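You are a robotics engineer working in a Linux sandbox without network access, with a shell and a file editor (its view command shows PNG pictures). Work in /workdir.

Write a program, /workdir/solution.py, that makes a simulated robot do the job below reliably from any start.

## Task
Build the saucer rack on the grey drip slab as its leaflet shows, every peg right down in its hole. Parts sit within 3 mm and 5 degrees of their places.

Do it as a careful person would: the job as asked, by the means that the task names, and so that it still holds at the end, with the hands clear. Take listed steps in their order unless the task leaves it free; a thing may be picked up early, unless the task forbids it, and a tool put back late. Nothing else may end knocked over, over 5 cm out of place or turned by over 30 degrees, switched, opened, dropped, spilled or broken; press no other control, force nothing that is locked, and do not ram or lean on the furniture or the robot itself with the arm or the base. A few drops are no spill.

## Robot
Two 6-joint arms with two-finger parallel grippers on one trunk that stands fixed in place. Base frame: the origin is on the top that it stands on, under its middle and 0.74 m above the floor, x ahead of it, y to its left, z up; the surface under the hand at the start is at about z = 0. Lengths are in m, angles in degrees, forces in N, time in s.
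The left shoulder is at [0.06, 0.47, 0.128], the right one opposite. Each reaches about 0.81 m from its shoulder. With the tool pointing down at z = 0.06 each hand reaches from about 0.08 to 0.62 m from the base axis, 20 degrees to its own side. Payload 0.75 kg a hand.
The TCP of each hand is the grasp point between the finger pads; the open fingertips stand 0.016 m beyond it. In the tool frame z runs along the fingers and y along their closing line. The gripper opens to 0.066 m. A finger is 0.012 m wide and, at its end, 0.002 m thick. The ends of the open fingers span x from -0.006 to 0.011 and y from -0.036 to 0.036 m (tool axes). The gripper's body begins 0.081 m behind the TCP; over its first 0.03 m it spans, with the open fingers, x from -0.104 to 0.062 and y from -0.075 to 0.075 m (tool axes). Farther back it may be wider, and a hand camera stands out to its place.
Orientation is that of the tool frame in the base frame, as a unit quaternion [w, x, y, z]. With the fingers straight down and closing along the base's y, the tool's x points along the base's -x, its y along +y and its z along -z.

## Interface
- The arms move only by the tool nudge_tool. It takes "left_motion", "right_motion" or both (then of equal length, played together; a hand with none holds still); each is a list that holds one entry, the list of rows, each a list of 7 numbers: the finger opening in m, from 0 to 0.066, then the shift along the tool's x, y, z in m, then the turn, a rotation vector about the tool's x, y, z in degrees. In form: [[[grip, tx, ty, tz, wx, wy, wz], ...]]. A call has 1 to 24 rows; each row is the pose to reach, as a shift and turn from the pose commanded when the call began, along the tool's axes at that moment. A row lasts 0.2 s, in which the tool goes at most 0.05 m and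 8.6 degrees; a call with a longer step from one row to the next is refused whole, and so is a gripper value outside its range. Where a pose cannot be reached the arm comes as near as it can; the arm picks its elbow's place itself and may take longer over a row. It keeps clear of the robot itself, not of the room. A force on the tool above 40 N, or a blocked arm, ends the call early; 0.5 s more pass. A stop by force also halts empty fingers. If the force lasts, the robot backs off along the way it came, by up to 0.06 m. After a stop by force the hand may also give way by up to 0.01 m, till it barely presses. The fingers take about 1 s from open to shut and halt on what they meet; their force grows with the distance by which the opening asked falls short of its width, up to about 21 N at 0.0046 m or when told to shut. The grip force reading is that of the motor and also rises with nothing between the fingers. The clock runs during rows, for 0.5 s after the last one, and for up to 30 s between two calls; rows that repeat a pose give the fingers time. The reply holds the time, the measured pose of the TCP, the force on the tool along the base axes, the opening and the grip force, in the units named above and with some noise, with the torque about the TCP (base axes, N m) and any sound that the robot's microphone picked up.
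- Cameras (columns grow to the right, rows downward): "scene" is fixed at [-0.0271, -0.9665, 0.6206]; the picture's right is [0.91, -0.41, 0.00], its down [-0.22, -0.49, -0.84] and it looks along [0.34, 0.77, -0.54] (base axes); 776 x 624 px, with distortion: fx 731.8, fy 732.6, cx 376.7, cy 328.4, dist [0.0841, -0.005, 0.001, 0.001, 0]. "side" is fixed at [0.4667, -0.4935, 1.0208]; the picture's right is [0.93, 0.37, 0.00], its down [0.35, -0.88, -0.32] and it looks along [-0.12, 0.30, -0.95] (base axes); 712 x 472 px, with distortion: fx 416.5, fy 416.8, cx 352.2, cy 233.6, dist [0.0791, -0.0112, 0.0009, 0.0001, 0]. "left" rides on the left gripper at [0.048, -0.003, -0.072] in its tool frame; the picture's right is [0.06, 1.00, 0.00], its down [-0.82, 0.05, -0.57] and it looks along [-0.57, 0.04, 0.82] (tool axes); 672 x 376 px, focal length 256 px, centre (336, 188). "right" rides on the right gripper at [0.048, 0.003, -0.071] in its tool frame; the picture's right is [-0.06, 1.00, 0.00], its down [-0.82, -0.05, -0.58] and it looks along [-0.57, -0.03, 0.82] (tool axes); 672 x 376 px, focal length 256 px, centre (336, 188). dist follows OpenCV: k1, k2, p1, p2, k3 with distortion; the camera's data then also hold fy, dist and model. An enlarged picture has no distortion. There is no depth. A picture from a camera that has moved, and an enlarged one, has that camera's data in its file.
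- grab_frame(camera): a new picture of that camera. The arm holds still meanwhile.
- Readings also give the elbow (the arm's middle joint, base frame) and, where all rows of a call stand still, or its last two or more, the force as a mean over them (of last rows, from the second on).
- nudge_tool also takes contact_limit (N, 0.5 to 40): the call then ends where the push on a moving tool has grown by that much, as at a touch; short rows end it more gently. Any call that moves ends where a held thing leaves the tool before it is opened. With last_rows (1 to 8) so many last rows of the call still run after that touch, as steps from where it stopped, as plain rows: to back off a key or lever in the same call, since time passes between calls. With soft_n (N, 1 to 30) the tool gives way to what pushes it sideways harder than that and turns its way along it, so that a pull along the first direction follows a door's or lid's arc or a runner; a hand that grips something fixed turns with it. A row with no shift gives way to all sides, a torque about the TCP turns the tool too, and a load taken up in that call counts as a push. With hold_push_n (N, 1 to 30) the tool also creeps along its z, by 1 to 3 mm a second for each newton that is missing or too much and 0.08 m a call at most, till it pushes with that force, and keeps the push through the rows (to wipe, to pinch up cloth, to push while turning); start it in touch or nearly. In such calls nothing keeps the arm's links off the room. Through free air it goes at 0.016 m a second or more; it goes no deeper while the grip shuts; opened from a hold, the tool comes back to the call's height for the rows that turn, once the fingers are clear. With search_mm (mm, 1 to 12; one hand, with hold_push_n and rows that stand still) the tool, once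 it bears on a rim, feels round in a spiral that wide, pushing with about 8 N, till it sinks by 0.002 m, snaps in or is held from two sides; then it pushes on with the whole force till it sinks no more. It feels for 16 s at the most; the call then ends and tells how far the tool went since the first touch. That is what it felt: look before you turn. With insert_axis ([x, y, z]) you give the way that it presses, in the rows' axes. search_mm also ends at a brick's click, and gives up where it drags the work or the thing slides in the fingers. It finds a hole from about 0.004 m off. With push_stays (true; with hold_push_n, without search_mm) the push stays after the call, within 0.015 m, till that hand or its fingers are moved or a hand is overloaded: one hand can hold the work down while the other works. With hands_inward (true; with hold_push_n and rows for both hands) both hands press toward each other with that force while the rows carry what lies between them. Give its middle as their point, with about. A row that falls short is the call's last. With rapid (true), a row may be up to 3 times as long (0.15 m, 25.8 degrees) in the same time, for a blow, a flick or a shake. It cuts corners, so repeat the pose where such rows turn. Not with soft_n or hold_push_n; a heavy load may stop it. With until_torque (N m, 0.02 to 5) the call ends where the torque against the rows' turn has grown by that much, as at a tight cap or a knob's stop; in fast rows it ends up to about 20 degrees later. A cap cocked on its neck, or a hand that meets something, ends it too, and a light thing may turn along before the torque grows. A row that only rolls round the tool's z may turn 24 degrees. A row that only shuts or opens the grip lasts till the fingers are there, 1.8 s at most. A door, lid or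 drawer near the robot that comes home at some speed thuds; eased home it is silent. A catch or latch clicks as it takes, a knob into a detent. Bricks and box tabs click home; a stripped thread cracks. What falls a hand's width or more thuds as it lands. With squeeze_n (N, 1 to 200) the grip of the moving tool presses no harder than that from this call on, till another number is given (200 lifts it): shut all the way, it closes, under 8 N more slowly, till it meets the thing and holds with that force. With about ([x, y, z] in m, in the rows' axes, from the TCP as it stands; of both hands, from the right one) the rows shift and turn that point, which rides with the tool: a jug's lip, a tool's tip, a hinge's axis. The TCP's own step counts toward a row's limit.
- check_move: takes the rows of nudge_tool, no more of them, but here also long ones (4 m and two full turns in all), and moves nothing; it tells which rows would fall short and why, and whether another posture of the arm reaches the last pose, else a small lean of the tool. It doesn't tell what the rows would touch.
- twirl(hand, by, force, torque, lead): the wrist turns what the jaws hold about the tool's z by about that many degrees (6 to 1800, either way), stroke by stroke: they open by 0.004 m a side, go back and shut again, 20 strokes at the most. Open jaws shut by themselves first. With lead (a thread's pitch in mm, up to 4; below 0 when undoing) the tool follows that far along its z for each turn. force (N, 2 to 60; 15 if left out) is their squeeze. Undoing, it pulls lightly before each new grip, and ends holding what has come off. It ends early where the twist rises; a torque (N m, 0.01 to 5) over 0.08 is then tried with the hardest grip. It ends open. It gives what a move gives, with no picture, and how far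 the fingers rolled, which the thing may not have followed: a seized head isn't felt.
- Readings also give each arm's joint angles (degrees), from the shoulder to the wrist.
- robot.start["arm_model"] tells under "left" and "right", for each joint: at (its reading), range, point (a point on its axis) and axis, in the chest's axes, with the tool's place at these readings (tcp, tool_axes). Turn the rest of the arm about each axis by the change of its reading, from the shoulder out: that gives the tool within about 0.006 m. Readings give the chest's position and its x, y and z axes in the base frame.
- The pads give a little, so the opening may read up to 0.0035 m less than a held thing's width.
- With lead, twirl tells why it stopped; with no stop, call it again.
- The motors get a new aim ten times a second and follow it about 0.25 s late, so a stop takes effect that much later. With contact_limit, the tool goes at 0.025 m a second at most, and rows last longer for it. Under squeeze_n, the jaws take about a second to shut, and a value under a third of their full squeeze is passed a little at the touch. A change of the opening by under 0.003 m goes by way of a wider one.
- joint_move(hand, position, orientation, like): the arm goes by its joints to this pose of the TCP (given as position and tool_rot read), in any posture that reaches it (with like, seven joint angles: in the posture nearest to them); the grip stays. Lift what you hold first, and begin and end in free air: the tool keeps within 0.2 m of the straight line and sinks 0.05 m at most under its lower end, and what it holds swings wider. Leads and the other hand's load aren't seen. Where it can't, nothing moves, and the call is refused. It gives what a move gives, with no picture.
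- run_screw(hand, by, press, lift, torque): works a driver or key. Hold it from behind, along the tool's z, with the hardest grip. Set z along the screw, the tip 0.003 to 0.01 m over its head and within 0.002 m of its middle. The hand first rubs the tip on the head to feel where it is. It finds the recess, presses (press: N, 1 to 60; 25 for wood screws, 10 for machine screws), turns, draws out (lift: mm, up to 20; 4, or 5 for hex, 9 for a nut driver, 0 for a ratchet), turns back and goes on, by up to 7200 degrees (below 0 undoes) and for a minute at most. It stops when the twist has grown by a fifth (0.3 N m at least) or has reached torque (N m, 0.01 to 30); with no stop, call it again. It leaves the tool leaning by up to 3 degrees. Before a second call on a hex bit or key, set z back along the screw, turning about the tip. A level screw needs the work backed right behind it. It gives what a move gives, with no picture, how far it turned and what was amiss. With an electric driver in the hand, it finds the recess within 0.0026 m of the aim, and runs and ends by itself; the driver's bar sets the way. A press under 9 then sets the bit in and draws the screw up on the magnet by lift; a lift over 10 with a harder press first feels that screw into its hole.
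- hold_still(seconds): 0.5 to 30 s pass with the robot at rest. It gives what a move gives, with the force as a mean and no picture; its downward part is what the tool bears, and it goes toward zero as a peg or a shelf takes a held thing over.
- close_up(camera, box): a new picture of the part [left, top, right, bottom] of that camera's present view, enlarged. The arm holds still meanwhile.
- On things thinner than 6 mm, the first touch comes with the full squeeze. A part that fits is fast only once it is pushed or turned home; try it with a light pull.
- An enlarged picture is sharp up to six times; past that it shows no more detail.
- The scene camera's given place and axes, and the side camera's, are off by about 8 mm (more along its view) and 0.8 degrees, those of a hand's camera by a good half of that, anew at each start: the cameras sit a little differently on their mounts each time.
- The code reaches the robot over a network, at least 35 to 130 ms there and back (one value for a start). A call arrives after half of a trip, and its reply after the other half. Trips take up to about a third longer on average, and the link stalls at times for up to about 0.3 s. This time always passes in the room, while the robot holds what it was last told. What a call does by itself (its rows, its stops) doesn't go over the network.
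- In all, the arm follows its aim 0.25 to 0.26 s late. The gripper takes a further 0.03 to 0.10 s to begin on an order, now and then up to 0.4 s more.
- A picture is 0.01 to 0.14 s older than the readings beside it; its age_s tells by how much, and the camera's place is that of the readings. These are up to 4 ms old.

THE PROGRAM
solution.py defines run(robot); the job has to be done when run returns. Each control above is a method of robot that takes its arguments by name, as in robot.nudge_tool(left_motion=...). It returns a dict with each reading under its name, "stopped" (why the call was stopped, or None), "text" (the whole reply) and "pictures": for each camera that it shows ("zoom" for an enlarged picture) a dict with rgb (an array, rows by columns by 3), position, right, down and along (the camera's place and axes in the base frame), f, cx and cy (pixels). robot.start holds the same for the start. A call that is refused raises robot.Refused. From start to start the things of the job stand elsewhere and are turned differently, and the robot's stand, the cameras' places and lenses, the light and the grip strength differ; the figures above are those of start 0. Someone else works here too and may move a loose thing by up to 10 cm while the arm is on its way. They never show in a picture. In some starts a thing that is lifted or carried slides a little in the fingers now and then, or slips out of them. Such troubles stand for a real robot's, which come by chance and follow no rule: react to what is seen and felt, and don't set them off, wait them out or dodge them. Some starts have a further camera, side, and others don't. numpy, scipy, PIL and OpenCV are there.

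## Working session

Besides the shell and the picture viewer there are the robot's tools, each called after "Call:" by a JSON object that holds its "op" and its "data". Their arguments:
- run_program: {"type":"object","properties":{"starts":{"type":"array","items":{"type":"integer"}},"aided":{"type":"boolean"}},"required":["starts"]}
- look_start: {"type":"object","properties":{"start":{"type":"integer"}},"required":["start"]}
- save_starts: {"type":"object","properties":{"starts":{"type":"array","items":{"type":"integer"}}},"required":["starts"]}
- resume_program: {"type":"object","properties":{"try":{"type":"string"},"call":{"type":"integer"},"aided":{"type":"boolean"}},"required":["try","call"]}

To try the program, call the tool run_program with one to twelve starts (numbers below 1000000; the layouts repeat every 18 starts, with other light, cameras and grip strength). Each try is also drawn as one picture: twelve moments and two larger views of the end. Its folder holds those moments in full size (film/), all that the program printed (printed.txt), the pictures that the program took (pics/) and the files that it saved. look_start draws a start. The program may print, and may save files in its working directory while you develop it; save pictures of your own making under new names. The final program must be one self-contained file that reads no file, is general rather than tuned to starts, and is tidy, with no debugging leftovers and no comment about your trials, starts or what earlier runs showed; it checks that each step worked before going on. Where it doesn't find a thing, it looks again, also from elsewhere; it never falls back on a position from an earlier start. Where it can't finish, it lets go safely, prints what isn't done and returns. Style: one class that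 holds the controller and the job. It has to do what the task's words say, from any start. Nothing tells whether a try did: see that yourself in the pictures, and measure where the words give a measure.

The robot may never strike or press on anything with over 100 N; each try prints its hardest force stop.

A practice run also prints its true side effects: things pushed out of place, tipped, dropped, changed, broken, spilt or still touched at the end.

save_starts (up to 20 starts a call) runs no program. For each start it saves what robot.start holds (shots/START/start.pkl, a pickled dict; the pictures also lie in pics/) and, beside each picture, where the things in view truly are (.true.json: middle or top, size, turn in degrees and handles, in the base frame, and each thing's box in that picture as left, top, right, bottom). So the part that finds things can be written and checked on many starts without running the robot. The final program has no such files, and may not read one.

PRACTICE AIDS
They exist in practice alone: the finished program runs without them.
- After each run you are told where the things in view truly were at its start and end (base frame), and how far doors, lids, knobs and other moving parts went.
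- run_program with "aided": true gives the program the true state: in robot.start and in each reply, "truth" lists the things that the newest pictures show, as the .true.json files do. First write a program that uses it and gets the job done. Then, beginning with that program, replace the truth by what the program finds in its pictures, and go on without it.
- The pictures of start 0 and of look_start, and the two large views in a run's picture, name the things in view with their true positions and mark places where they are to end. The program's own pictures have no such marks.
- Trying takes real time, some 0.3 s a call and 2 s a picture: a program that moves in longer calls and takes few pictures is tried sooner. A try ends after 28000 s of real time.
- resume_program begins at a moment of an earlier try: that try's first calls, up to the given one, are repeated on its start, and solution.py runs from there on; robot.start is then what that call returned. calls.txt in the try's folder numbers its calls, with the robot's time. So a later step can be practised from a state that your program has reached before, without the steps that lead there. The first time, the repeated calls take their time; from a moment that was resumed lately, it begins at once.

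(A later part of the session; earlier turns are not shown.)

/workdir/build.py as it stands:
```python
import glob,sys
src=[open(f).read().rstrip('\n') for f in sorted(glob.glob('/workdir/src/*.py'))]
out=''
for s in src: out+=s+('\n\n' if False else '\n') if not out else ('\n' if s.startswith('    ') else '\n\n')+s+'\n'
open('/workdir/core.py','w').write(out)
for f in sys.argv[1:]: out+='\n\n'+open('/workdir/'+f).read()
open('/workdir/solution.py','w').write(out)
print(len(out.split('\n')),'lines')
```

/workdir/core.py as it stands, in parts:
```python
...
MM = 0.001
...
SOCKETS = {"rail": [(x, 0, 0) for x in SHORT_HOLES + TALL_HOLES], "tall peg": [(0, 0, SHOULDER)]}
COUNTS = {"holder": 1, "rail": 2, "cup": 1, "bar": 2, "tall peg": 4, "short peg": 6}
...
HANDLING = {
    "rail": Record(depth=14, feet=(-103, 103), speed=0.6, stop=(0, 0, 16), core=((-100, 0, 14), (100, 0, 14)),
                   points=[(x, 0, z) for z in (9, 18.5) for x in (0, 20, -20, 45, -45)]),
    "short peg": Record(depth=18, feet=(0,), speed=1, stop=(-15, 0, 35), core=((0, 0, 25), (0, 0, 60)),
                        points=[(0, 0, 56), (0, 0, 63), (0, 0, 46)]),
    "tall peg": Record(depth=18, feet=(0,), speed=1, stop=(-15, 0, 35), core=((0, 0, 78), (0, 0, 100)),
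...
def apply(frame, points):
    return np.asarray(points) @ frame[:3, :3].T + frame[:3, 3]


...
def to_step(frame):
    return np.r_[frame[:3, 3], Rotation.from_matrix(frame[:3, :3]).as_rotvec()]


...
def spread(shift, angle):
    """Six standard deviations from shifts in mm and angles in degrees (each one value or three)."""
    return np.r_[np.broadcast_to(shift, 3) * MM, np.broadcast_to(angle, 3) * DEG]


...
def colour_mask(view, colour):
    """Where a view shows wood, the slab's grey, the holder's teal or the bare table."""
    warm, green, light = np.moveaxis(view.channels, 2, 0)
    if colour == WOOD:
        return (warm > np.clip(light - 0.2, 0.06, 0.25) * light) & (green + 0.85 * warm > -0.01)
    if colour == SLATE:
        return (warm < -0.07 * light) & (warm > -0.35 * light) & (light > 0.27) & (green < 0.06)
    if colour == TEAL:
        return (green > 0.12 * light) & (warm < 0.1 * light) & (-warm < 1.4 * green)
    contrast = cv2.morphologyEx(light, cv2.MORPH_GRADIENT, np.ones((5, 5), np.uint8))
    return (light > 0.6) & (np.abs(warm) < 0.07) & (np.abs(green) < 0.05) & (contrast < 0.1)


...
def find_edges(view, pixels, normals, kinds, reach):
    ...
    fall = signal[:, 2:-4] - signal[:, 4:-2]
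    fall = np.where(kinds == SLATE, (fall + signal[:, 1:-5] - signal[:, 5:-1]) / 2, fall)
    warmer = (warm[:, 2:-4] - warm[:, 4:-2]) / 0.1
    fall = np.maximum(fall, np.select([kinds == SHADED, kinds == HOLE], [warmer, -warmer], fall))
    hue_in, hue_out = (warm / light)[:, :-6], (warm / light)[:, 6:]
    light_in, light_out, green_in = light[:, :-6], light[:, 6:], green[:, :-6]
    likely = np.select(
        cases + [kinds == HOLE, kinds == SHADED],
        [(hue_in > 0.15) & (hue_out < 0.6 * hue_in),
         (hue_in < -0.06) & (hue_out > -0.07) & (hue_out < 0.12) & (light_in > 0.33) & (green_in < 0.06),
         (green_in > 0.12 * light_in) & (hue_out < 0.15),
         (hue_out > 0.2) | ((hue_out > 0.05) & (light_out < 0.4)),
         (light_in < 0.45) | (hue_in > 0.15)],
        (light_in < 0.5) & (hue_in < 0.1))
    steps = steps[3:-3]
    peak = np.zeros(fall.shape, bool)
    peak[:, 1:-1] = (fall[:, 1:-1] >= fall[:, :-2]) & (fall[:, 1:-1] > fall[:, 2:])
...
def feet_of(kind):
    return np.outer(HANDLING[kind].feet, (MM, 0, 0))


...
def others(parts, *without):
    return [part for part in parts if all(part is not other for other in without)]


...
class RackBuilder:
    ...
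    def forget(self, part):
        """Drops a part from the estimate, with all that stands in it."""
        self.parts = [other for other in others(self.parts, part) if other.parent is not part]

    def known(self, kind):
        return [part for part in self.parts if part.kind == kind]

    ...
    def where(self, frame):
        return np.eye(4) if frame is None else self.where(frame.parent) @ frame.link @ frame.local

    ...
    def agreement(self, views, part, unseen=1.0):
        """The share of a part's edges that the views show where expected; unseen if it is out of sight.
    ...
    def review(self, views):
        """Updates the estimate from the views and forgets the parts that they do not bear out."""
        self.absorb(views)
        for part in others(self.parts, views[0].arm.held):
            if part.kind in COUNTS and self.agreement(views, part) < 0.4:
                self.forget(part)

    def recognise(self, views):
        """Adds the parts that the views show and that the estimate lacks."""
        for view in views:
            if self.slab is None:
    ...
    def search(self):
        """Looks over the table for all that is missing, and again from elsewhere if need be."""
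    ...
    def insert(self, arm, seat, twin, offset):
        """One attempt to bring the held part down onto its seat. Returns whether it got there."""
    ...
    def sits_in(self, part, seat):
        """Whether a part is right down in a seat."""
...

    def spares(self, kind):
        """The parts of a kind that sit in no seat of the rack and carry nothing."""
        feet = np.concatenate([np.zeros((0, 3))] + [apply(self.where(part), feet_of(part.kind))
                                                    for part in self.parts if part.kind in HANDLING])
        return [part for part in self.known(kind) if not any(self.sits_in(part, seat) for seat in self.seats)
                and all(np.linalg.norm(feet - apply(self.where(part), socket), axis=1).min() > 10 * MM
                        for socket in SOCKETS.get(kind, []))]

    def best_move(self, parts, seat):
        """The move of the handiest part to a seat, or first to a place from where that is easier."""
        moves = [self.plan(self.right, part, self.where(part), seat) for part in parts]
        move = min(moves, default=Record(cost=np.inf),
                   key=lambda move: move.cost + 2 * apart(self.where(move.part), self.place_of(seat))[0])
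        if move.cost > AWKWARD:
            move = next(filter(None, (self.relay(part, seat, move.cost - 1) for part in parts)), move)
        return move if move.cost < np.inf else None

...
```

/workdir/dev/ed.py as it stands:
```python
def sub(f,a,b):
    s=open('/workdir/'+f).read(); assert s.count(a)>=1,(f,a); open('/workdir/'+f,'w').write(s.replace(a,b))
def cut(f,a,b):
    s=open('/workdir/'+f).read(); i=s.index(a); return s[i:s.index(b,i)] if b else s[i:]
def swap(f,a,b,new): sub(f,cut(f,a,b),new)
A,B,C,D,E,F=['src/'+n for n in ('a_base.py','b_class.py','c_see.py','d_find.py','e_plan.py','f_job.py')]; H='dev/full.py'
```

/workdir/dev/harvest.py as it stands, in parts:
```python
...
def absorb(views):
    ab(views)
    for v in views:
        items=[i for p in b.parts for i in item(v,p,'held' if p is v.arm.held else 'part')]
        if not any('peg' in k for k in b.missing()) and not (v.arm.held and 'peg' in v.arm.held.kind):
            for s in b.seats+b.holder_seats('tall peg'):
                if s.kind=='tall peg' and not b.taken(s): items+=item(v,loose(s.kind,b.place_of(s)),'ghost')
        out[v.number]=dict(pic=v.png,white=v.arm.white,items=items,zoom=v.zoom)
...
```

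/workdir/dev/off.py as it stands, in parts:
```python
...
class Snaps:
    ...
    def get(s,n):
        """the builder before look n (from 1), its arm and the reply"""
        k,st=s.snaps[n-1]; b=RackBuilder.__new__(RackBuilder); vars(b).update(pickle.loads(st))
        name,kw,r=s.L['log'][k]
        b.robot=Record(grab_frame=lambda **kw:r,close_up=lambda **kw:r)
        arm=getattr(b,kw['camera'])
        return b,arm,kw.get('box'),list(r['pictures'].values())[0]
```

```bash
cd /workdir; export OMP_NUM_THREADS=1; cat dev/det4.py; ls cases | wc -l; ls runs/01[568]_*/case*.pkl | wc -l
python3 - <<'E'
import sys; sys.path.insert(0,'dev')
from ed import *
sub(A,"(warm > np.clip(light - 0.2, 0.06, 0.25) * light) & (green + 0.85 * warm > -0.01)","(warm > np.clip(light - 0.27, 0.06, 0.25) * light) & (green + 0.85 * warm > -0.025)")
sub(A,"[(hue_in > 0.15) & (hue_out < 0.6 * hue_in),","[(hue_in > np.clip(light_in - 0.32, 0.04, 0.15)) & (hue_out < 0.6 * hue_in),")
sub(D,'''        """Updates the estimate from the views and forgets the parts that they do not bear out."""
        self.absorb(views)
        for part in others(self.parts, views[0].arm.held):
            if part.kind in COUNTS and self.agreement(views, part) < 0.4:
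                self.forget(part)
''','''        """Updates the estimate from the views and forgets the parts that they do not bear out.

        A part that carries another is there, however little of it shows.
        """
        self.absorb(views)
        for part in sorted(others(self.parts, views[0].arm.held), key=lambda part: -self.where(part)[2, 3]):
            if part.kind in COUNTS and not self.carries(part) and self.agreement(views, part) < 0.4:
                self.forget(part)
''')
swap(F,"    def spares(self, kind):","    def best_move(",'''    def carries(self, part):
        """Whether another part stands in one of a part's sockets."""
        feet = [foot for other in self.parts if other.kind in HANDLING
                for foot in apply(self.where(other), feet_of(other.kind))]
        return any(np.linalg.norm(foot - apply(self.where(part), socket)) < 10 * MM
                   for socket in SOCKETS.get(part.kind, []) for foot in feet)

    def spares(self, kind):
        """The parts of a kind that sit in no seat of the rack and carry nothing."""
        return [part for part in self.known(kind)
                if not self.carries(part) and not any(self.sits_in(part, seat) for seat in self.seats)]

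''')
E
python3 build.py; python3 dev/lint.py
```

```text
"""recognise() on the first search of runs"""
from off import *
for run in sys.argv[1:]:
    L=pickle.load(open(f'/workdir/runs/{run}/log.pkl','rb'))
    b=RackBuilder(Record(start=L['start'],Refused=KeyError)); a=b.right; views=[]; t=time.time()
    for name,kw,r in L['log']:
        if name=='nudge_tool' and 'right_motion' in kw: b.take_reading(a,r)
        elif name=='grab_frame' and kw['camera']=='right':
            p=r['pictures']['right']; p['rgb']=cv2.imdecode(p['rgb'],1); b.robot.grab_frame=lambda **k:r
            if a.camera is None: b.calibrate_camera(a); continue
            views.append(b.take_view(a))
            if len(views)==11: break
    fallen=[]; ff=b.find_fallen; b.find_fallen=lambda v,k:(fallen.append(k),ff(v,k)); b.recognise(views)
    print(run,f'{time.time()-t:.0f}s',b.missing() or '',fallen and f'FALLEN {fallen}' or '',' '.join(f'{k[0]}{min(b.agreement(views,p) for p in b.known(k)):.2f}' for k in COUNTS if b.known(k)),flush=True)
49
83
1998 lines
unused ['__init__']
tool_at {'self'}
joints_for {'self'}
holds_it {'self'}
learn_friction {'self'}
hand_body {'self'}
attrs only stored []
```

```bash
cd /workdir/dev; export OMP_NUM_THREADS=1; cat > withcore.py <<'E'
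import sys,importlib,runpy
sys.path.insert(0,'/workdir'); sys.modules['core']=importlib.import_module(sys.argv[1]); sys.argv=sys.argv[2:]; runpy.run_path(sys.argv[0],run_name='__main__')
E
C=$(for f in ../runs/01[568]_*/case*.pkl; do r=$(basename $(dirname $f)); n=$(basename $f .pkl); n=${n#case}; [ $n -gt 0 ] && echo $r:$n; done); echo $C | wc -w
(python3 withcore.py core bench.py _ > /tmp/new_a.txt 2>&1; python3 withcore.py core bench.py $C > /tmp/new_b.txt 2>&1; echo done > /tmp/new_done) &
(python3 withcore.py core017 bench.py _ > /tmp/old_a.txt 2>&1; python3 withcore.py core017 bench.py $C > /tmp/old_b.txt 2>&1; echo done > /tmp/old_done) &
wait; wc -l /tmp/new_?.txt /tmp/old_?.txt
```

```text
62
Still running in the background as job /tmp/bash_jobs.1000/38a4f7282626 (pid 10776).
```

```bash
ls /tmp/new_done /tmp/old_done 2>&1; wc -l /tmp/new_?.txt /tmp/old_?.txt; cat /tmp/bash_jobs.1000/38a4f7282626/rc 2>&1; ps aux | grep withcore | grep -v grep | cut -c1-150
```

```text
ls: cannot access '/tmp/new_done': No such file or directory
ls: cannot access '/tmp/old_done': No such file or directory
   54 /tmp/new_a.txt
   29 /tmp/new_b.txt
   54 /tmp/old_a.txt
   29 /tmp/old_b.txt
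  166 total
cat: /tmp/bash_jobs.1000/38a4f7282626/rc: No such file or directory
```

```bash
cd /tmp; python3 - <<'E'
import re,numpy as np
def parse(f):
    out={}; key=None
    for line in open(f):
        m=re.match(r'(\S+) (\d+) (\[.*?\])? ?(\d+)s ?(.*)',line)
        if m and not line.startswith(' '): key=m[1]; out[key]=dict(n=int(m[2]),miss=m[3] or '',parts=[]); rest=m[5]
        else: rest=line
        m=re.search(r'(\w[\w ]*?) in (\w+) \[.*?\] lean (\d+) agree ([\d.]+) \| err \[(.*?)\]',rest)
        if m: out[key]['parts'].append((m[1],m[2],int(m[3]),float(m[4]),round(float(np.linalg.norm(np.array(m[5].split(),float))),1)))
        elif 'Error' in line: print(f,line.strip())
    return out
for s in 'ab':
    o,n=parse(f'old_{s}.txt'),parse(f'new_{s}.txt'); print(s,len(o),len(n))
    for k in o:
        a,b=o[k],n[k]
        same=a['n']==b['n'] and a['miss']==b['miss'] and len(a['parts'])==len(b['parts']) and all(x[:2]==y[:2] and abs(x[2]-y[2])<5 and abs(x[4]-y[4])<1.5 for x,y in zip(sorted(a['parts']),sorted(b['parts'])))
        if not same: print(k,'\n  old',a,'\n  new',b)
E
```

```text
a 49 49
b 62 62
018_start166:2 
  old {'n': 11, 'miss': "['tall peg']", 'parts': []} 
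  new {'n': 11, 'miss': '', 'parts': [('tall peg', 'slab', 0, 0.83, 0.6)]}
018_start166:3 
  old {'n': 22, 'miss': '', 'parts': [('tall peg', 'slab', 0, 0.83, 0.7)]} 
  new {'n': 11, 'miss': '', 'parts': [('tall peg', 'slab', 0, 0.82, 0.6)]}
```

```bash
cd /workdir; cd dev; export OMP_NUM_THREADS=1; ls -d ../runs/01[3568]_start* | while read d; do [ -f $d/log.pkl ] && basename $d; done | timeout 540 xargs -P2 -n8 python3 det4.py 2>&1 | cut -c1-140; cd ..; python3 build.py; cp solution.py dev/final019.py; cp core.py dev/core019.py; grep -c "Recorder\|pickle" solution.py
```

```text
013_start100 16s   h0.95 r0.96 c1.00 b0.77 t0.80 s0.97
013_start94 18s   h0.93 r0.86 c1.00 b0.80 t0.82 s0.96
013_start101 16s   h0.90 r0.92 c0.98 b0.72 t0.73 s0.96
013_start97 18s   h0.92 r0.89 c1.00 b0.74 t0.87 s0.99
013_start102 17s   h0.96 r0.99 c1.00 b0.86 t0.82 s0.90
015_start126 16s   h0.93 r0.94 c1.00 b0.88 t0.79 s0.97
013_start104 16s   h0.90 r0.87 c0.98 b0.67 t0.86 s0.97
015_start128 16s   h0.93 r0.97 c1.00 b0.69 t0.80 s0.93
013_start106 19s   h0.93 r1.00 c0.99 b0.78 t0.88 s0.92
015_start131 17s   h0.93 r0.79 c0.99 b0.67 t0.85 s0.83
013_start107 15s   h0.93 r0.94 c0.99 b0.80 t0.88 s0.97
015_start134 18s   h0.93 r0.95 c0.99 b0.71 t0.82 s0.96
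013_start67 17s   h0.93 r0.87 c1.00 b0.70 t0.76 s0.97
015_start137 15s   h0.92 r0.97 c1.00 b0.81 t0.76 s0.95
013_start90 16s   h0.94 r0.90 c0.99 b0.84 t0.86 s0.99
015_start140 18s   h0.95 r0.93 c0.98 b0.71 t0.86 s0.92
015_start141 17s   h0.93 r1.00 c1.00 b0.82 t0.85 s0.90
016_start154 17s   h0.94 r0.95 c1.00 b0.78 t0.82 s0.98
015_start143 15s   h0.93 r0.92 c0.98 b0.79 t0.90 s0.99
016_start156 17s   h0.92 r0.98 c1.00 b0.78 t0.87 s0.92
016_start157 16s   h0.94 r0.95 c1.00 b0.80 t0.83 s0.95
016_start144 40s  FALLEN ['cup', 'bar'] h0.96 r0.94 c0.99 b0.85 t0.84 s0.97
016_start160 21s   h0.91 r0.98 c0.99 b0.75 t0.90 s0.92
016_start161 16s   h0.94 r0.92 c0.98 b0.83 t0.89 s1.00
016_start147 18s   h0.94 r0.88 c1.00 b0.82 t0.82 s0.89
018_start166 19s   h0.94 r0.84 c1.00 b0.82 t0.80 s0.94
016_start148 19s   h0.94 r0.85 c1.00 b0.79 t0.81 s0.97
016_start150 17s   h0.95 r0.96 c1.00 b0.87 t0.89 s1.00
018_start177 17s   h0.91 r0.99 c1.00 b0.80 t0.85 s0.91
016_start152 15s   h0.92 r0.95 c1.00 b0.75 t0.84 s0.97
016_start153 18s   h0.96 r0.94 c1.00 b0.73 t0.85 s0.97
1998 lines
0
```

```bash
cd /workdir/dev; export OMP_NUM_THREADS=1; python3 withcore.py core017 det4.py 016_start144; grep -n "NEW\|FORGET" ../runs/016_start144/trace.txt | head -24 | cut -c1-130; cat > q6.py <<'E'
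src=open('det4.py').read().replace("fallen=[];","""np0,f0=b.new_part,b.forget
    b.new_part=lambda k,p,l,d:(lambda r:(print('NEW',k,(to_step(b.where(r))/spread(1,1)).round()) if 'peg' not in k else 0,r)[1])(np0(k,p,l,d))
    b.forget=lambda p:(print('FORGET',p.kind,b.agreement(views,p)),f0(p))
    fallen=[];""")
exec(src)
E
python3 q6.py 016_start144
```

```text
016_start144 37s  FALLEN ['cup', 'bar'] h0.96 r0.94 c0.99 b0.85 t0.83 s0.97
16:  45.7 c25     NEW slab#5 in None [308.0 -228.0 0.0 -0.0 -0.0 -90.0]
17:  45.7 c25     NEW pins#6 in slab#5 [308.0 -228.0 0.0 -0.0 -0.0 -90.0]
30:  45.7 c25     NEW holder#7 in None [294.0 48.0 0.0 0.0 0.0 12.5]
31:  45.7 c25     NEW rail#8 in None [450.0 -224.0 0.0 0.0 0.0 90.0]
32:  45.7 c25     NEW rail#9 in None [380.0 -184.0 0.0 0.0 0.0 85.0]
33:  45.7 c25     NEW cup#10 in None [480.0 -500.0 0.0 0.0 0.0 0.0]
34:  45.7 c25     NEW bar#11 in None [376.0 -416.0 0.0 0.0 0.0 67.5]
35:  45.7 c25     NEW bar#12 in None [164.0 -260.0 0.0 0.0 0.0 120.0]
47:  45.7 c25     FORGET cup#10 [478.8 -500.0 0.0]
48:  45.7 c25     FORGET bar#12 [163.7 -260.1 -0.0]
50:  45.7 c25     NEW tall peg#13 in holder#7 [246.8 59.8 6.0 0.0 -0.0 13.0]
52:  45.7 c25     NEW tall peg#14 in holder#7 [256.7 17.0 6.0 0.0 -0.0 13.0]
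54:  45.7 c25     NEW tall peg#15 in holder#7 [385.4 46.7 6.0 0.0 -0.0 13.0]
56:  45.7 c25     NEW tall peg#16 in holder#7 [332.6 79.6 6.0 0.0 -0.0 13.0]
57:  45.7 c25     NEW short peg#17 in holder#7 [342.5 36.8 6.0 0.0 -0.0 13.0]
58:  45.7 c25     NEW short peg#18 in holder#7 [299.6 26.9 6.0 0.0 -0.0 13.0]
59:  45.7 c25     NEW short peg#19 in holder#7 [289.7 69.7 6.0 0.0 -0.0 13.0]
60:  45.7 c25     NEW short peg#20 in holder#7 [375.4 89.5 6.0 0.0 -0.0 13.0]
61:  45.7 c25     NEW short peg#21 in holder#7 [213.9 7.0 6.0 0.0 -0.0 13.0]
62:  45.7 c25     NEW short peg#22 in holder#7 [204.0 49.9 6.0 0.0 -0.0 13.0]
88:  45.7 c25     NEW cup#23 in None [152.5 -271.0 0.1 0.0 0.1 19.8]
115:  45.7 c25     NEW bar#24 in None [503.4 -510.2 -0.2 -0.0 -0.0 -19.3]
NEW slab [ 308. -228.    0.   -0.   -0.  -90.]
NEW pins [ 308. -228.    0.   -0.   -0.  -90.]
NEW holder [294.  48.   0.   0.   0.  12.]
NEW rail [ 448. -224.    0.    0.    0.   90.]
NEW rail [ 380. -184.    0.    0.    0.   85.]
NEW cup [ 478. -502.    0.    0.    0.    0.]
NEW bar [ 376. -414.    0.    0.    0.   68.]
NEW bar [ 162. -258.    0.    0.    0.  122.]
FORGET cup 0.05194805194805195
FORGET bar 0.09876543209876543
NEW cup [ 152. -271.    0.    0.    0.   24.]
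NEW bar [ 503. -510.   -0.   -0.   -0.  -19.]
016_start144 37s  FALLEN ['cup', 'bar'] h0.96 r0.94 c0.99 b0.85 t0.84 s0.97
```

Call:
{"op": "run_program", "data": {"starts": [180,183,184,186,189,193,195,196,199,202,208,210], "aided": false}}

```text
start 180: the program ran to its end; ended at 781 s after 503 calls; force stops 0; side effects: none; picture: runs/019_start180/film.png
truly, at the start (base frame, m): peg rail middle [0.382, -0.193, 0.009], turned 85.0 degrees; peg rail middle [0.45, -0.235, 0.009], turned 88.0 degrees; tall peg middle [0.34, 0.071, 0.062], turned 102.0 degrees; tall peg middle [0.392, 0.037, 0.062], turned 102.0 degrees; short peg middle [0.21, 0.044, 0.041], turned 102.0 degrees; short peg middle [0.305, 0.019, 0.041], turned 102.0 degrees; short peg middle [0.219, 0.001, 0.041], turned 102.0 degrees; short peg middle [0.296, 0.062, 0.041], turned 102.0 degrees; short peg middle [0.349, 0.028, 0.041], turned 102.0 degrees; short peg middle [0.383, 0.08, 0.041], turned 102.0 degrees; tall peg middle [0.253, 0.053, 0.062], turned 102.0 degrees; tall peg middle [0.262, 0.01, 0.062], turned 102.0 degrees; handle bar middle [0.372, -0.426, 0.006], turned 66.0 degrees; handle bar middle [0.498, -0.522, 0.006], turned -20.0 degrees; teaspoon holder middle [0.153, -0.276, 0.04], turned -16.0 degrees; peg holder middle [0.301, 0.04, 0.011], turned -78.0 degrees
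truly, at the end (base frame, m): peg rail middle [0.241, -0.163, 0.021], turned 90.0 degrees; peg rail middle [0.321, -0.163, 0.021], turned 90.0 degrees; tall peg middle [0.241, -0.084, 0.068], turned 45.0 degrees; tall peg middle [0.241, -0.243, 0.068], turned 45.0 degrees; short peg middle [0.322, -0.204, 0.047], turned 60.0 degrees; short peg middle [0.321, -0.124, 0.047], turned 60.0 degrees; short peg middle [0.321, -0.164, 0.047], turned 60.0 degrees; short peg middle [0.241, -0.164, 0.047], turned 90.0 degrees; short peg middle [0.241, -0.124, 0.047], turned 45.0 degrees; short peg middle [0.241, -0.204, 0.047], turned 91.0 degrees; tall peg middle [0.322, -0.243, 0.068], turned 47.0 degrees; tall peg middle [0.321, -0.084, 0.068], turned 30.0 degrees; handle bar middle [0.281, -0.083, 0.118], turned 0.0 degrees; handle bar middle [0.282, -0.244, 0.118], turned 0.0 degrees; teaspoon holder middle [0.281, -0.319, 0.052], turned -35.0 degrees; gas ring middle [0.346, 0.46, 0.042], turned -90.0 degrees
The tall peg has not gone in; trying again.
The rack is built.

start 183: the program ran to its end; ended at 711 s after 472 calls; force stops 0; side effects: none; picture: runs/019_start183/film.png
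truly, at the start (base frame, m): peg rail middle [0.377, -0.16, 0.009], turned -93.0 degrees; peg rail middle [0.467, -0.089, 0.009], turned 84.0 degrees; tall peg middle [0.305, 0.09, 0.062], turned 107.0 degrees; tall peg middle [0.361, 0.061, 0.062], turned 107.0 degrees; short peg middle [0.18, 0.05, 0.041], turned 107.0 degrees; short peg middle [0.277, 0.034, 0.041], turned 107.0 degrees; short peg middle [0.193, 0.008, 0.041], turned 107.0 degrees; short peg middle [0.263, 0.076, 0.041], turned 107.0 degrees; short peg middle [0.319, 0.048, 0.041], turned 107.0 degrees; short peg middle [0.347, 0.103, 0.041], turned 107.0 degrees; tall peg middle [0.221, 0.063, 0.062], turned 107.0 degrees; tall peg middle [0.235, 0.021, 0.062], turned 107.0 degrees; handle bar middle [0.438, -0.377, 0.006], turned -176.0 degrees; handle bar middle [0.395, -0.448, 0.006], turned -146.0 degrees; teaspoon holder middle [0.228, -0.488, 0.04], turned 54.0 degrees; peg holder middle [0.27, 0.055, 0.011], turned -73.0 degrees
truly, at the end (base frame, m): peg rail middle [0.241, -0.163, 0.021], turned -90.0 degrees; peg rail middle [0.321, -0.164, 0.021], turned 90.0 degrees; tall peg middle [0.241, -0.243, 0.068], turned 45.0 degrees; tall peg middle [0.242, -0.083, 0.068], turned 45.0 degrees; short peg middle [0.321, -0.204, 0.047], turned 60.0 degrees; short peg middle [0.321, -0.124, 0.047], turned 61.0 degrees; short peg middle [0.321, -0.164, 0.047], turned 60.0 degrees; short peg middle [0.241, -0.164, 0.047], turned 92.0 degrees; short peg middle [0.241, -0.124, 0.047], turned 45.0 degrees; short peg middle [0.24, -0.203, 0.047], turned 91.0 degrees; tall peg middle [0.321, -0.244, 0.068], turned 29.0 degrees; tall peg middle [0.321, -0.084, 0.068], turned 30.0 degrees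; handle bar middle [0.281, -0.084, 0.118], turned 179.0 degrees; handle bar middle [0.28, -0.244, 0.118], turned 179.0 degrees; teaspoon holder middle [0.281, -0.319, 0.052], turned 100.0 degrees; gas ring middle [0.346, 0.46, 0.042], turned -90.0 degrees
The short peg has not gone in; trying again.
The rack is built.

start 184: the program ran to its end; ended at 818 s after 530 calls; force stops 0; side effects: none; picture: runs/019_start184/film.png
truly, at the start (base frame, m): peg rail middle [0.18, -0.322, 0.009], turned 96.0 degrees; peg rail middle [0.425, -0.157, 0.009], turned 58.0 degrees; tall peg middle [0.375, 0.093, 0.062], turned 89.0 degrees; tall peg middle [0.417, 0.048, 0.062], turned 89.0 degrees; short peg middle [0.243, 0.096, 0.041], turned 89.0 degrees; short peg middle [0.33, 0.05, 0.041], turned 89.0 degrees; short peg middle [0.242, 0.052, 0.041], turned 89.0 degrees; short peg middle [0.331, 0.094, 0.041], turned 89.0 degrees; short peg middle [0.374, 0.049, 0.041], turned 89.0 degrees; short peg middle [0.419, 0.092, 0.041], turned 89.0 degrees; tall peg middle [0.287, 0.095, 0.062], turned 89.0 degrees; tall peg middle [0.286, 0.051, 0.062], turned 89.0 degrees; handle bar middle [0.31, -0.433, 0.006], turned -108.0 degrees; handle bar middle [0.414, -0.345, 0.006], turned -132.0 degrees; teaspoon holder middle [0.154, -0.114, 0.04], turned 130.0 degrees; peg holder middle [0.33, 0.072, 0.011], turned -91.0 degrees
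truly, at the end (base frame, m): peg rail middle [0.32, -0.164, 0.021], turned 90.0 degrees; peg rail middle [0.241, -0.163, 0.021], turned 90.0 degrees; tall peg middle [0.24, -0.244, 0.068], turned 30.0 degrees; tall peg middle [0.241, -0.083, 0.068], turned 31.0 degrees; short peg middle [0.321, -0.164, 0.047], turned 45.0 degrees; short peg middle [0.321, -0.204, 0.047], turned 75.0 degrees; short peg middle [0.321, -0.124, 0.047], turned 83.0 degrees; short peg middle [0.242, -0.163, 0.047], turned 15.0 degrees; short peg middle [0.241, -0.124, 0.047], turned 31.0 degrees; short peg middle [0.241, -0.203, 0.047], turned 31.0 degrees; tall peg middle [0.32, -0.244, 0.068], turned 15.0 degrees; tall peg middle [0.32, -0.084, 0.068], turned 15.0 degrees; handle bar middle [0.281, -0.244, 0.118], turned 180.0 degrees; handle bar middle [0.281, -0.084, 0.118], turned -180.0 degrees; teaspoon holder middle [0.281, -0.318, 0.052], turned 104.0 degrees; gas ring middle [0.346, 0.46, 0.042], turned -90.0 degrees
The rack is built.

start 186: the program ran to its end; ended at 664 s after 442 calls; force stops 0; side effects: none; picture: runs/019_start186/film.png
truly, at the start (base frame, m): peg rail middle [0.378, -0.177, 0.009], turned 91.0 degrees; peg rail middle [0.424, -0.201, 0.009], turned 90.0 degrees; tall peg middle [0.287, 0.082, 0.062], turned 93.0 degrees; tall peg middle [0.333, 0.04, 0.062], turned 93.0 degrees; short peg middle [0.155, 0.076, 0.041], turned 93.0 degrees; short peg middle [0.245, 0.036, 0.041], turned 93.0 degrees; short peg middle [0.157, 0.032, 0.041], turned 93.0 degrees; short peg middle [0.243, 0.08, 0.041], turned 93.0 degrees; short peg middle [0.289, 0.038, 0.041], turned 93.0 degrees; short peg middle [0.331, 0.084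, 0.041], turned 93.0 degrees; tall peg middle [0.199, 0.078, 0.062], turned 93.0 degrees; tall peg middle [0.201, 0.034, 0.062], turned 93.0 degrees; handle bar middle [0.34, -0.502, 0.006], turned -12.0 degrees; handle bar middle [0.221, -0.455, 0.006], turned 73.0 degrees; teaspoon holder middle [0.34, -0.432, 0.04], turned 174.0 degrees; peg holder middle [0.244, 0.058, 0.011], turned -87.0 degrees
truly, at the end (base frame, m): peg rail middle [0.241, -0.163, 0.021], turned 90.0 degrees; peg rail middle [0.32, -0.165, 0.021], turned 90.0 degrees; tall peg middle [0.241, -0.243, 0.068], turned 31.0 degrees; tall peg middle [0.32, -0.244, 0.068], turned 30.0 degrees; short peg middle [0.32, -0.165, 0.047], turned 60.0 degrees; short peg middle [0.321, -0.125, 0.047], turned 60.0 degrees; short peg middle [0.321, -0.204, 0.047], turned 61.0 degrees; short peg middle [0.242, -0.164, 0.047], turned 91.0 degrees; short peg middle [0.242, -0.124, 0.047], turned 45.0 degrees; short peg middle [0.242, -0.203, 0.047], turned 1.0 degrees; tall peg middle [0.241, -0.084, 0.068], turned 15.0 degrees; tall peg middle [0.32, -0.084, 0.068], turned 15.0 degrees; handle bar middle [0.281, -0.244, 0.118], turned -1.0 degrees; handle bar middle [0.281, -0.083, 0.118], turned 0.0 degrees; teaspoon holder middle [0.281, -0.318, 0.052], turned -139.0 degrees; gas ring middle [0.346, 0.46, 0.042], turned -90.0 degrees
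The rack is built.

start 189: the program ran to its end; ended at 700 s after 470 calls; force stops 0; side effects: none; picture: runs/019_start189/film.png
truly, at the start (base frame, m): peg rail middle [0.379, -0.197, 0.009], turned 94.0 degrees; peg rail middle [0.465, -0.197, 0.009], turned 95.0 degrees; tall peg middle [0.37, 0.046, 0.062], turned 85.0 degrees; tall peg middle [0.41, -0.002, 0.062], turned 85.0 degrees; short peg middle [0.239, 0.059, 0.041], turned 85.0 degrees; short peg middle [0.322, 0.007, 0.041], turned 85.0 degrees; short peg middle [0.234, 0.015, 0.041], turned 85.0 degrees; short peg middle [0.326, 0.05, 0.041], turned 85.0 degrees; short peg middle [0.366, 0.002, 0.041], turned 85.0 degrees; short peg middle [0.414, 0.042, 0.041], turned 85.0 degrees; tall peg middle [0.282, 0.055, 0.062], turned 85.0 degrees; tall peg middle [0.278, 0.011, 0.062], turned 85.0 degrees; handle bar middle [0.417, -0.487, 0.006], turned 165.0 degrees; handle bar middle [0.2, -0.462, 0.006], turned -132.0 degrees; teaspoon holder middle [0.438, -0.409, 0.04], turned -68.0 degrees; peg holder middle [0.324, 0.028, 0.011], turned -95.0 degrees
truly, at the end (base frame, m): peg rail middle [0.241, -0.163, 0.021], turned 90.0 degrees; peg rail middle [0.321, -0.163, 0.021], turned 90.0 degrees; tall peg middle [0.241, -0.243, 0.068], turned 31.0 degrees; tall peg middle [0.321, -0.243, 0.068], turned 31.0 degrees; short peg middle [0.321, -0.204, 0.047], turned 61.0 degrees; short peg middle [0.321, -0.124, 0.047], turned 60.0 degrees; short peg middle [0.321, -0.164, 0.047], turned 60.0 degrees; short peg middle [0.242, -0.164, 0.047], turned 0.0 degrees; short peg middle [0.242, -0.124, 0.047], turned 45.0 degrees; short peg middle [0.241, -0.204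, 0.047], turned 0.0 degrees; tall peg middle [0.242, -0.083, 0.068], turned 15.0 degrees; tall peg middle [0.32, -0.084, 0.068], turned 15.0 degrees; handle bar middle [0.281, -0.244, 0.118], turned 0.0 degrees; handle bar middle [0.281, -0.084, 0.118], turned 179.0 degrees; teaspoon holder middle [0.28, -0.318, 0.052], turned -37.0 degrees; gas ring middle [0.346, 0.46, 0.042], turned -90.0 degrees
Setback: the right arm was stopped: out of reach.
The bar has not gone in; trying again.
The rack is built.

start 193: the program ran to its end; ended at 792 s after 526 calls; force stops 0; side effects: none; picture: runs/019_start193/film.png
truly, at the start (base frame, m): peg rail middle [0.112, -0.16, 0.009], turned -51.0 degrees; peg rail middle [0.407, -0.253, 0.009], turned 80.0 degrees; tall peg middle [0.431, 0.078, 0.062], turned 79.0 degrees; tall peg middle [0.466, 0.027, 0.062], turned 79.0 degrees; short peg middle [0.301, 0.103, 0.041], turned 79.0 degrees; short peg middle [0.379, 0.043, 0.041], turned 79.0 degrees; short peg middle [0.293, 0.06, 0.041], turned 79.0 degrees; short peg middle [0.388, 0.087, 0.041], turned 79.0 degrees; short peg middle [0.423, 0.035, 0.041], turned 79.0 degrees; short peg middle [0.474, 0.07, 0.041], turned 79.0 degrees; tall peg middle [0.344, 0.095, 0.062], turned 79.0 degrees; tall peg middle [0.336, 0.052, 0.062], turned 79.0 degrees; handle bar middle [0.361, -0.465, 0.006], turned 155.0 degrees; handle bar middle [0.46, -0.461, 0.006], turned -113.0 degrees; teaspoon holder middle [0.117, -0.322, 0.04], turned 143.0 degrees; peg holder middle [0.383, 0.065, 0.011], turned -101.0 degrees
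truly, at the end (base frame, m): peg rail middle [0.24, -0.165, 0.021], turned -90.0 degrees; peg rail middle [0.32, -0.163, 0.021], turned 90.0 degrees; tall peg middle [0.24, -0.245, 0.068], turned 30.0 degrees; tall peg middle [0.24, -0.084, 0.068], turned 31.0 degrees; short peg middle [0.241, -0.124, 0.047], turned 31.0 degrees; short peg middle [0.32, -0.204, 0.047], turned 0.0 degrees; short peg middle [0.32, -0.124, 0.047], turned 45.0 degrees; short peg middle [0.24, -0.164, 0.047], turned -15.0 degrees; short peg middle [0.32, -0.164, 0.047], turned 30.0 degrees; short peg middle [0.24, -0.204, 0.047], turned -15.0 degrees; tall peg middle [0.32, -0.244, 0.068], turned 15.0 degrees; tall peg middle [0.32, -0.083, 0.068], turned 16.0 degrees; handle bar middle [0.281, -0.084, 0.118], turned -180.0 degrees; handle bar middle [0.281, -0.243, 0.118], turned -179.0 degrees; teaspoon holder middle [0.281, -0.318, 0.052], turned 128.0 degrees; gas ring middle [0.346, 0.46, 0.042], turned -90.0 degrees
The bar has not gone in; trying again.
The rack is built.

start 195: the program ran to its end; ended at 1005 s after 616 calls; force stops 0; side effects: none; picture: runs/019_start195/film.png
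truly, at the start (base frame, m): peg rail middle [0.498, 0.125, 0.009], turned -179.0 degrees; peg rail middle [0.418, -0.146, 0.009], turned -84.0 degrees; tall peg middle [0.308, 0.062, 0.062], turned 86.0 degrees; tall peg middle [0.349, 0.016, 0.062], turned 86.0 degrees; short peg middle [0.176, 0.071, 0.041], turned 86.0 degrees; short peg middle [0.261, 0.022, 0.041], turned 86.0 degrees; short peg middle [0.173, 0.027, 0.041], turned 86.0 degrees; short peg middle [0.264, 0.065, 0.041], turned 86.0 degrees; short peg middle [0.305, 0.019, 0.041], turned 86.0 degrees; short peg middle [0.352, 0.059, 0.041], turned 86.0 degrees; tall peg middle [0.22, 0.068, 0.062], turned 86.0 degrees; tall peg middle [0.217, 0.025, 0.062], turned 86.0 degrees; handle bar middle [0.406, -0.385, 0.006], turned -142.0 degrees; handle bar middle [0.49, -0.475, 0.006], turned -167.0 degrees; teaspoon holder middle [0.243, -0.418, 0.04], turned -168.0 degrees; peg holder middle [0.263, 0.043, 0.011], turned -94.0 degrees
truly, at the end (base frame, m): peg rail middle [0.321, -0.165, 0.021], turned -90.0 degrees; peg rail middle [0.241, -0.164, 0.021], turned 90.0 degrees; tall peg middle [0.24, -0.244, 0.068], turned 14.0 degrees; tall peg middle [0.32, -0.245, 0.068], turned 29.0 degrees; short peg middle [0.32, -0.205, 0.047], turned 60.0 degrees; short peg middle [0.322, -0.124, 0.047], turned 60.0 degrees; short peg middle [0.321, -0.164, 0.047], turned 60.0 degrees; short peg middle [0.241, -0.124, 0.047], turned 75.0 degrees; short peg middle [0.242, -0.164, 0.047], turned 1.0 degrees; short peg middle [0.241, -0.204, 0.047], turned 1.0 degrees; tall peg middle [0.242, -0.084, 0.068], turned 15.0 degrees; tall peg middle [0.322, -0.084, 0.068], turned 14.0 degrees; handle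 bar middle [0.282, -0.083, 0.118], turned 180.0 degrees; handle bar middle [0.281, -0.244, 0.118], turned 179.0 degrees; teaspoon holder middle [0.28, -0.319, 0.052], turned -136.0 degrees; gas ring middle [0.346, 0.46, 0.042], turned -90.0 degrees
Setback: the rail is not where it should be.
Setback: there is no room to set the rail down.
The rack is built.

start 196: the program ran to its end; ended at 735 s after 503 calls; force stops 0; side effects: none; picture: runs/019_start196/film.png
truly, at the start (base frame, m): peg rail middle [0.413, -0.382, 0.009], turned -95.0 degrees; peg rail middle [0.472, -0.232, 0.009], turned 94.0 degrees; tall peg middle [0.399, 0.024, 0.062], turned 85.0 degrees; tall peg middle [0.439, -0.024, 0.062], turned 85.0 degrees; short peg middle [0.267, 0.036, 0.041], turned 85.0 degrees; short peg middle [0.351, -0.016, 0.041], turned 85.0 degrees; short peg middle [0.263, -0.008, 0.041], turned 85.0 degrees; short peg middle [0.355, 0.028, 0.041], turned 85.0 degrees; short peg middle [0.395, -0.02, 0.041], turned 85.0 degrees; short peg middle [0.443, 0.02, 0.041], turned 85.0 degrees; tall peg middle [0.311, 0.032, 0.062], turned 85.0 degrees; tall peg middle [0.307, -0.012, 0.062], turned 85.0 degrees; handle bar middle [0.139, -0.292, 0.006], turned 74.0 degrees; handle bar middle [0.39, -0.555, 0.006], turned 13.0 degrees; teaspoon holder middle [0.273, -0.498, 0.04], turned 156.0 degrees; gas ring middle [0.346, 0.41, 0.042], turned -90.0 degrees
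truly, at the end (base frame, m): peg rail middle [0.321, -0.214, 0.021], turned -90.0 degrees; peg rail middle [0.241, -0.214, 0.021], turned 90.0 degrees; tall peg middle [0.241, -0.294, 0.068], turned 31.0 degrees; tall peg middle [0.241, -0.134, 0.068], turned 30.0 degrees; short peg middle [0.321, -0.254, 0.047], turned 62.0 degrees; short peg middle [0.321, -0.174, 0.047], turned 60.0 degrees; short peg middle [0.321, -0.214, 0.047], turned 60.0 degrees; short peg middle [0.242, -0.214, 0.047], turned 91.0 degrees; short peg middle [0.241, -0.174, 0.047], turned 45.0 degrees; short peg middle [0.241, -0.254, 0.047], turned 1.0 degrees; tall peg middle [0.322, -0.294, 0.068], turned 15.0 degrees; tall peg middle [0.321, -0.134, 0.068], turned 15.0 degrees; handle bar middle [0.281, -0.134, 0.118], turned 0.0 degrees; handle bar middle [0.282, -0.293, 0.118], turned 0.0 degrees; teaspoon holder middle [0.281, -0.368, 0.052], turned -159.0 degrees; gas ring middle [0.346, 0.41, 0.042], turned -90.0 degrees
The tall peg has not gone in; trying again.
The bar has not gone in; trying again.
The rack is built.

start 199: the program ran to its end; ended at 778 s after 502 calls; force stops 0; side effects: none; picture: runs/019_start199/film.png
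truly, at the start (base frame, m): peg rail middle [0.427, -0.14, 0.009], turned 95.0 degrees; peg rail middle [0.478, -0.073, 0.009], turned -90.0 degrees; tall peg middle [0.37, 0.081, 0.062], turned 83.0 degrees; tall peg middle [0.408, 0.032, 0.062], turned 83.0 degrees; short peg middle [0.239, 0.098, 0.041], turned 83.0 degrees; short peg middle [0.321, 0.043, 0.041], turned 83.0 degrees; short peg middle [0.233, 0.054, 0.041], turned 83.0 degrees; short peg middle [0.326, 0.087, 0.041], turned 83.0 degrees; short peg middle [0.364, 0.037, 0.041], turned 83.0 degrees; short peg middle [0.414, 0.076, 0.041], turned 83.0 degrees; tall peg middle [0.283, 0.092, 0.062], turned 83.0 degrees; tall peg middle [0.277, 0.048, 0.062], turned 83.0 degrees; handle bar middle [0.481, -0.51, 0.006], turned 166.0 degrees; handle bar middle [0.251, -0.437, 0.006], turned 154.0 degrees; teaspoon holder middle [0.106, -0.273, 0.04], turned -4.0 degrees; burner crown middle [0.456, 0.625, 0.011], turned -20.0 degrees
truly, at the end (base frame, m): peg rail middle [0.24, -0.163, 0.021], turned 90.0 degrees; peg rail middle [0.321, -0.164, 0.021], turned -90.0 degrees; tall peg middle [0.24, -0.244, 0.068], turned 15.0 degrees; tall peg middle [0.32, -0.244, 0.068], turned 30.0 degrees; short peg middle [0.241, -0.123, 0.047], turned 45.0 degrees; short peg middle [0.322, -0.203, 0.047], turned -45.0 degrees; short peg middle [0.321, -0.123, 0.047], turned 60.0 degrees; short peg middle [0.241, -0.164, 0.047], turned 15.0 degrees; short peg middle [0.322, -0.164, 0.047], turned 45.0 degrees; short peg middle [0.241, -0.204, 0.047], turned 0.0 degrees; tall peg middle [0.24, -0.083, 0.068], turned 15.0 degrees; tall peg middle [0.322, -0.084, 0.068], turned -76.0 degrees; handle bar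 middle [0.281, -0.244, 0.118], turned 180.0 degrees; handle bar middle [0.281, -0.084, 0.118], turned 179.0 degrees; teaspoon holder middle [0.28, -0.318, 0.052], turned -34.0 degrees; gas ring middle [0.346, 0.46, 0.042], turned -90.0 degrees
Setback: the rail is not where it should be.
The rack is built.

start 202: the program ran to its end; ended at 859 s after 559 calls; force stops 0; side effects: none; picture: runs/019_start202/film.png
truly, at the start (base frame, m): peg rail middle [0.18, -0.322, 0.009], turned 96.0 degrees; peg rail middle [0.425, -0.157, 0.009], turned 58.0 degrees; tall peg middle [0.375, 0.093, 0.062], turned 89.0 degrees; tall peg middle [0.418, 0.047, 0.062], turned 89.0 degrees; short peg middle [0.243, 0.096, 0.041], turned 89.0 degrees; short peg middle [0.33, 0.05, 0.041], turned 89.0 degrees; short peg middle [0.242, 0.052, 0.041], turned 89.0 degrees; short peg middle [0.331, 0.094, 0.041], turned 89.0 degrees; short peg middle [0.374, 0.049, 0.041], turned 89.0 degrees; short peg middle [0.419, 0.091, 0.041], turned 89.0 degrees; tall peg middle [0.287, 0.095, 0.062], turned 89.0 degrees; tall peg middle [0.286, 0.051, 0.062], turned 89.0 degrees; handle bar middle [0.31, -0.433, 0.006], turned -108.0 degrees; handle bar middle [0.414, -0.345, 0.006], turned -132.0 degrees; teaspoon holder middle [0.154, -0.114, 0.04], turned 129.0 degrees; peg holder middle [0.33, 0.072, 0.011], turned -91.0 degrees
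truly, at the end (base frame, m): peg rail middle [0.32, -0.163, 0.021], turned 90.0 degrees; peg rail middle [0.242, -0.164, 0.021], turned 90.0 degrees; tall peg middle [0.241, -0.244, 0.068], turned 0.0 degrees; tall peg middle [0.241, -0.084, 0.068], turned 29.0 degrees; short peg middle [0.321, -0.164, 0.047], turned 45.0 degrees; short peg middle [0.321, -0.204, 0.047], turned -1.0 degrees; short peg middle [0.321, -0.124, 0.047], turned 60.0 degrees; short peg middle [0.241, -0.164, 0.047], turned 15.0 degrees; short peg middle [0.241, -0.124, 0.047], turned 31.0 degrees; short peg middle [0.242, -0.204, 0.047], turned 60.0 degrees; tall peg middle [0.32, -0.243, 0.068], turned 15.0 degrees; tall peg middle [0.321, -0.083, 0.068], turned 16.0 degrees; handle bar middle [0.28, -0.244, 0.118], turned -179.0 degrees; handle bar middle [0.282, -0.084, 0.118], turned -180.0 degrees; teaspoon holder middle [0.28, -0.319, 0.052], turned 103.0 degrees; gas ring middle [0.346, 0.46, 0.042], turned -90.0 degrees
The short peg has not gone in; trying again.
Setback: the holder is not where it should be.
The rack is built.

start 208: the program ran to its end; ended at 829 s after 544 calls; force stops 0; side effects: none; picture: runs/019_start208/film.png
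truly, at the start (base frame, m): peg rail middle [0.157, -0.124, 0.009], turned -96.0 degrees; peg rail middle [0.44, -0.226, 0.009], turned 96.0 degrees; tall peg middle [0.369, 0.097, 0.062], turned 111.0 degrees; tall peg middle [0.426, 0.072, 0.062], turned 111.0 degrees; short peg middle [0.246, 0.05, 0.041], turned 111.0 degrees; short peg middle [0.344, 0.04, 0.041], turned 111.0 degrees; short peg middle [0.261, 0.009, 0.041], turned 111.0 degrees; short peg middle [0.328, 0.081, 0.041], turned 111.0 degrees; short peg middle [0.385, 0.056, 0.041], turned 111.0 degrees; short peg middle [0.41, 0.113, 0.041], turned 111.0 degrees; tall peg middle [0.287, 0.066, 0.062], turned 111.0 degrees; tall peg middle [0.303, 0.025, 0.062], turned 111.0 degrees; handle bar middle [0.432, -0.391, 0.006], turned -175.0 degrees; handle bar middle [0.414, -0.484, 0.006], turned -158.0 degrees; teaspoon holder middle [0.241, -0.457, 0.04], turned 87.0 degrees; peg holder middle [0.336, 0.061, 0.011], turned -69.0 degrees
truly, at the end (base frame, m): peg rail middle [0.24, -0.164, 0.021], turned -90.0 degrees; peg rail middle [0.322, -0.164, 0.021], turned 90.0 degrees; tall peg middle [0.241, -0.083, 0.068], turned 45.0 degrees; tall peg middle [0.24, -0.244, 0.068], turned 61.0 degrees; short peg middle [0.321, -0.164, 0.047], turned 60.0 degrees; short peg middle [0.321, -0.204, 0.047], turned 90.0 degrees; short peg middle [0.321, -0.124, 0.047], turned 59.0 degrees; short peg middle [0.241, -0.164, 0.047], turned 15.0 degrees; short peg middle [0.241, -0.124, 0.047], turned 60.0 degrees; short peg middle [0.241, -0.204, 0.047], turned 144.0 degrees; tall peg middle [0.322, -0.243, 0.068], turned 45.0 degrees; tall peg middle [0.322, -0.084, 0.068], turned 45.0 degrees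; handle bar middle [0.281, -0.085, 0.118], turned 180.0 degrees; handle bar middle [0.281, -0.244, 0.118], turned -180.0 degrees; teaspoon holder middle [0.28, -0.319, 0.052], turned 133.0 degrees; gas ring middle [0.346, 0.46, 0.042], turned -90.0 degrees
The bar has not gone in; trying again.
The rack is built.

start 210: the program ran to its end; ended at 822 s after 529 calls; force stops 0; side effects: none; picture: runs/019_start210/film.png
truly, at the start (base frame, m): peg rail middle [0.401, -0.242, 0.009], turned 87.0 degrees; peg rail middle [0.463, -0.2, 0.009], turned 90.0 degrees; tall peg middle [0.339, 0.093, 0.062], turned 107.0 degrees; tall peg middle [0.393, 0.063, 0.062], turned 107.0 degrees; short peg middle [0.212, 0.054, 0.041], turned 107.0 degrees; short peg middle [0.309, 0.038, 0.041], turned 107.0 degrees; short peg middle [0.225, 0.012, 0.041], turned 107.0 degrees; short peg middle [0.296, 0.08, 0.041], turned 107.0 degrees; short peg middle [0.351, 0.05, 0.041], turned 107.0 degrees; short peg middle [0.381, 0.105, 0.041], turned 107.0 degrees; tall peg middle [0.254, 0.067, 0.062], turned 107.0 degrees; tall peg middle [0.267, 0.025, 0.062], turned 107.0 degrees; handle bar middle [0.231, -0.424, 0.006], turned 130.0 degrees; handle bar middle [0.581, -0.435, 0.006], turned 37.0 degrees; teaspoon holder middle [0.36, -0.443, 0.04], turned -159.0 degrees; peg holder middle [0.303, 0.059, 0.011], turned -73.0 degrees
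truly, at the end (base frame, m): peg rail middle [0.241, -0.165, 0.021], turned 90.0 degrees; peg rail middle [0.321, -0.163, 0.021], turned 90.0 degrees; tall peg middle [0.241, -0.085, 0.068], turned 45.0 degrees; tall peg middle [0.241, -0.245, 0.068], turned 45.0 degrees; short peg middle [0.321, -0.204, 0.047], turned 60.0 degrees; short peg middle [0.321, -0.124, 0.047], turned 60.0 degrees; short peg middle [0.321, -0.164, 0.047], turned 61.0 degrees; short peg middle [0.242, -0.165, 0.047], turned 75.0 degrees; short peg middle [0.242, -0.124, 0.047], turned 45.0 degrees; short peg middle [0.242, -0.205, 0.047], turned 60.0 degrees; tall peg middle [0.321, -0.243, 0.068], turned 30.0 degrees; tall peg middle [0.321, -0.083, 0.068], turned 46.0 degrees; handle bar middle [0.28, -0.084, 0.118], turned -179.0 degrees; handle bar middle [0.282, -0.244, 0.118], turned -179.0 degrees; teaspoon holder middle [0.28, -0.319, 0.052], turned -114.0 degrees; gas ring middle [0.346, 0.46, 0.042], turned -90.0 degrees
The rack is built.
```

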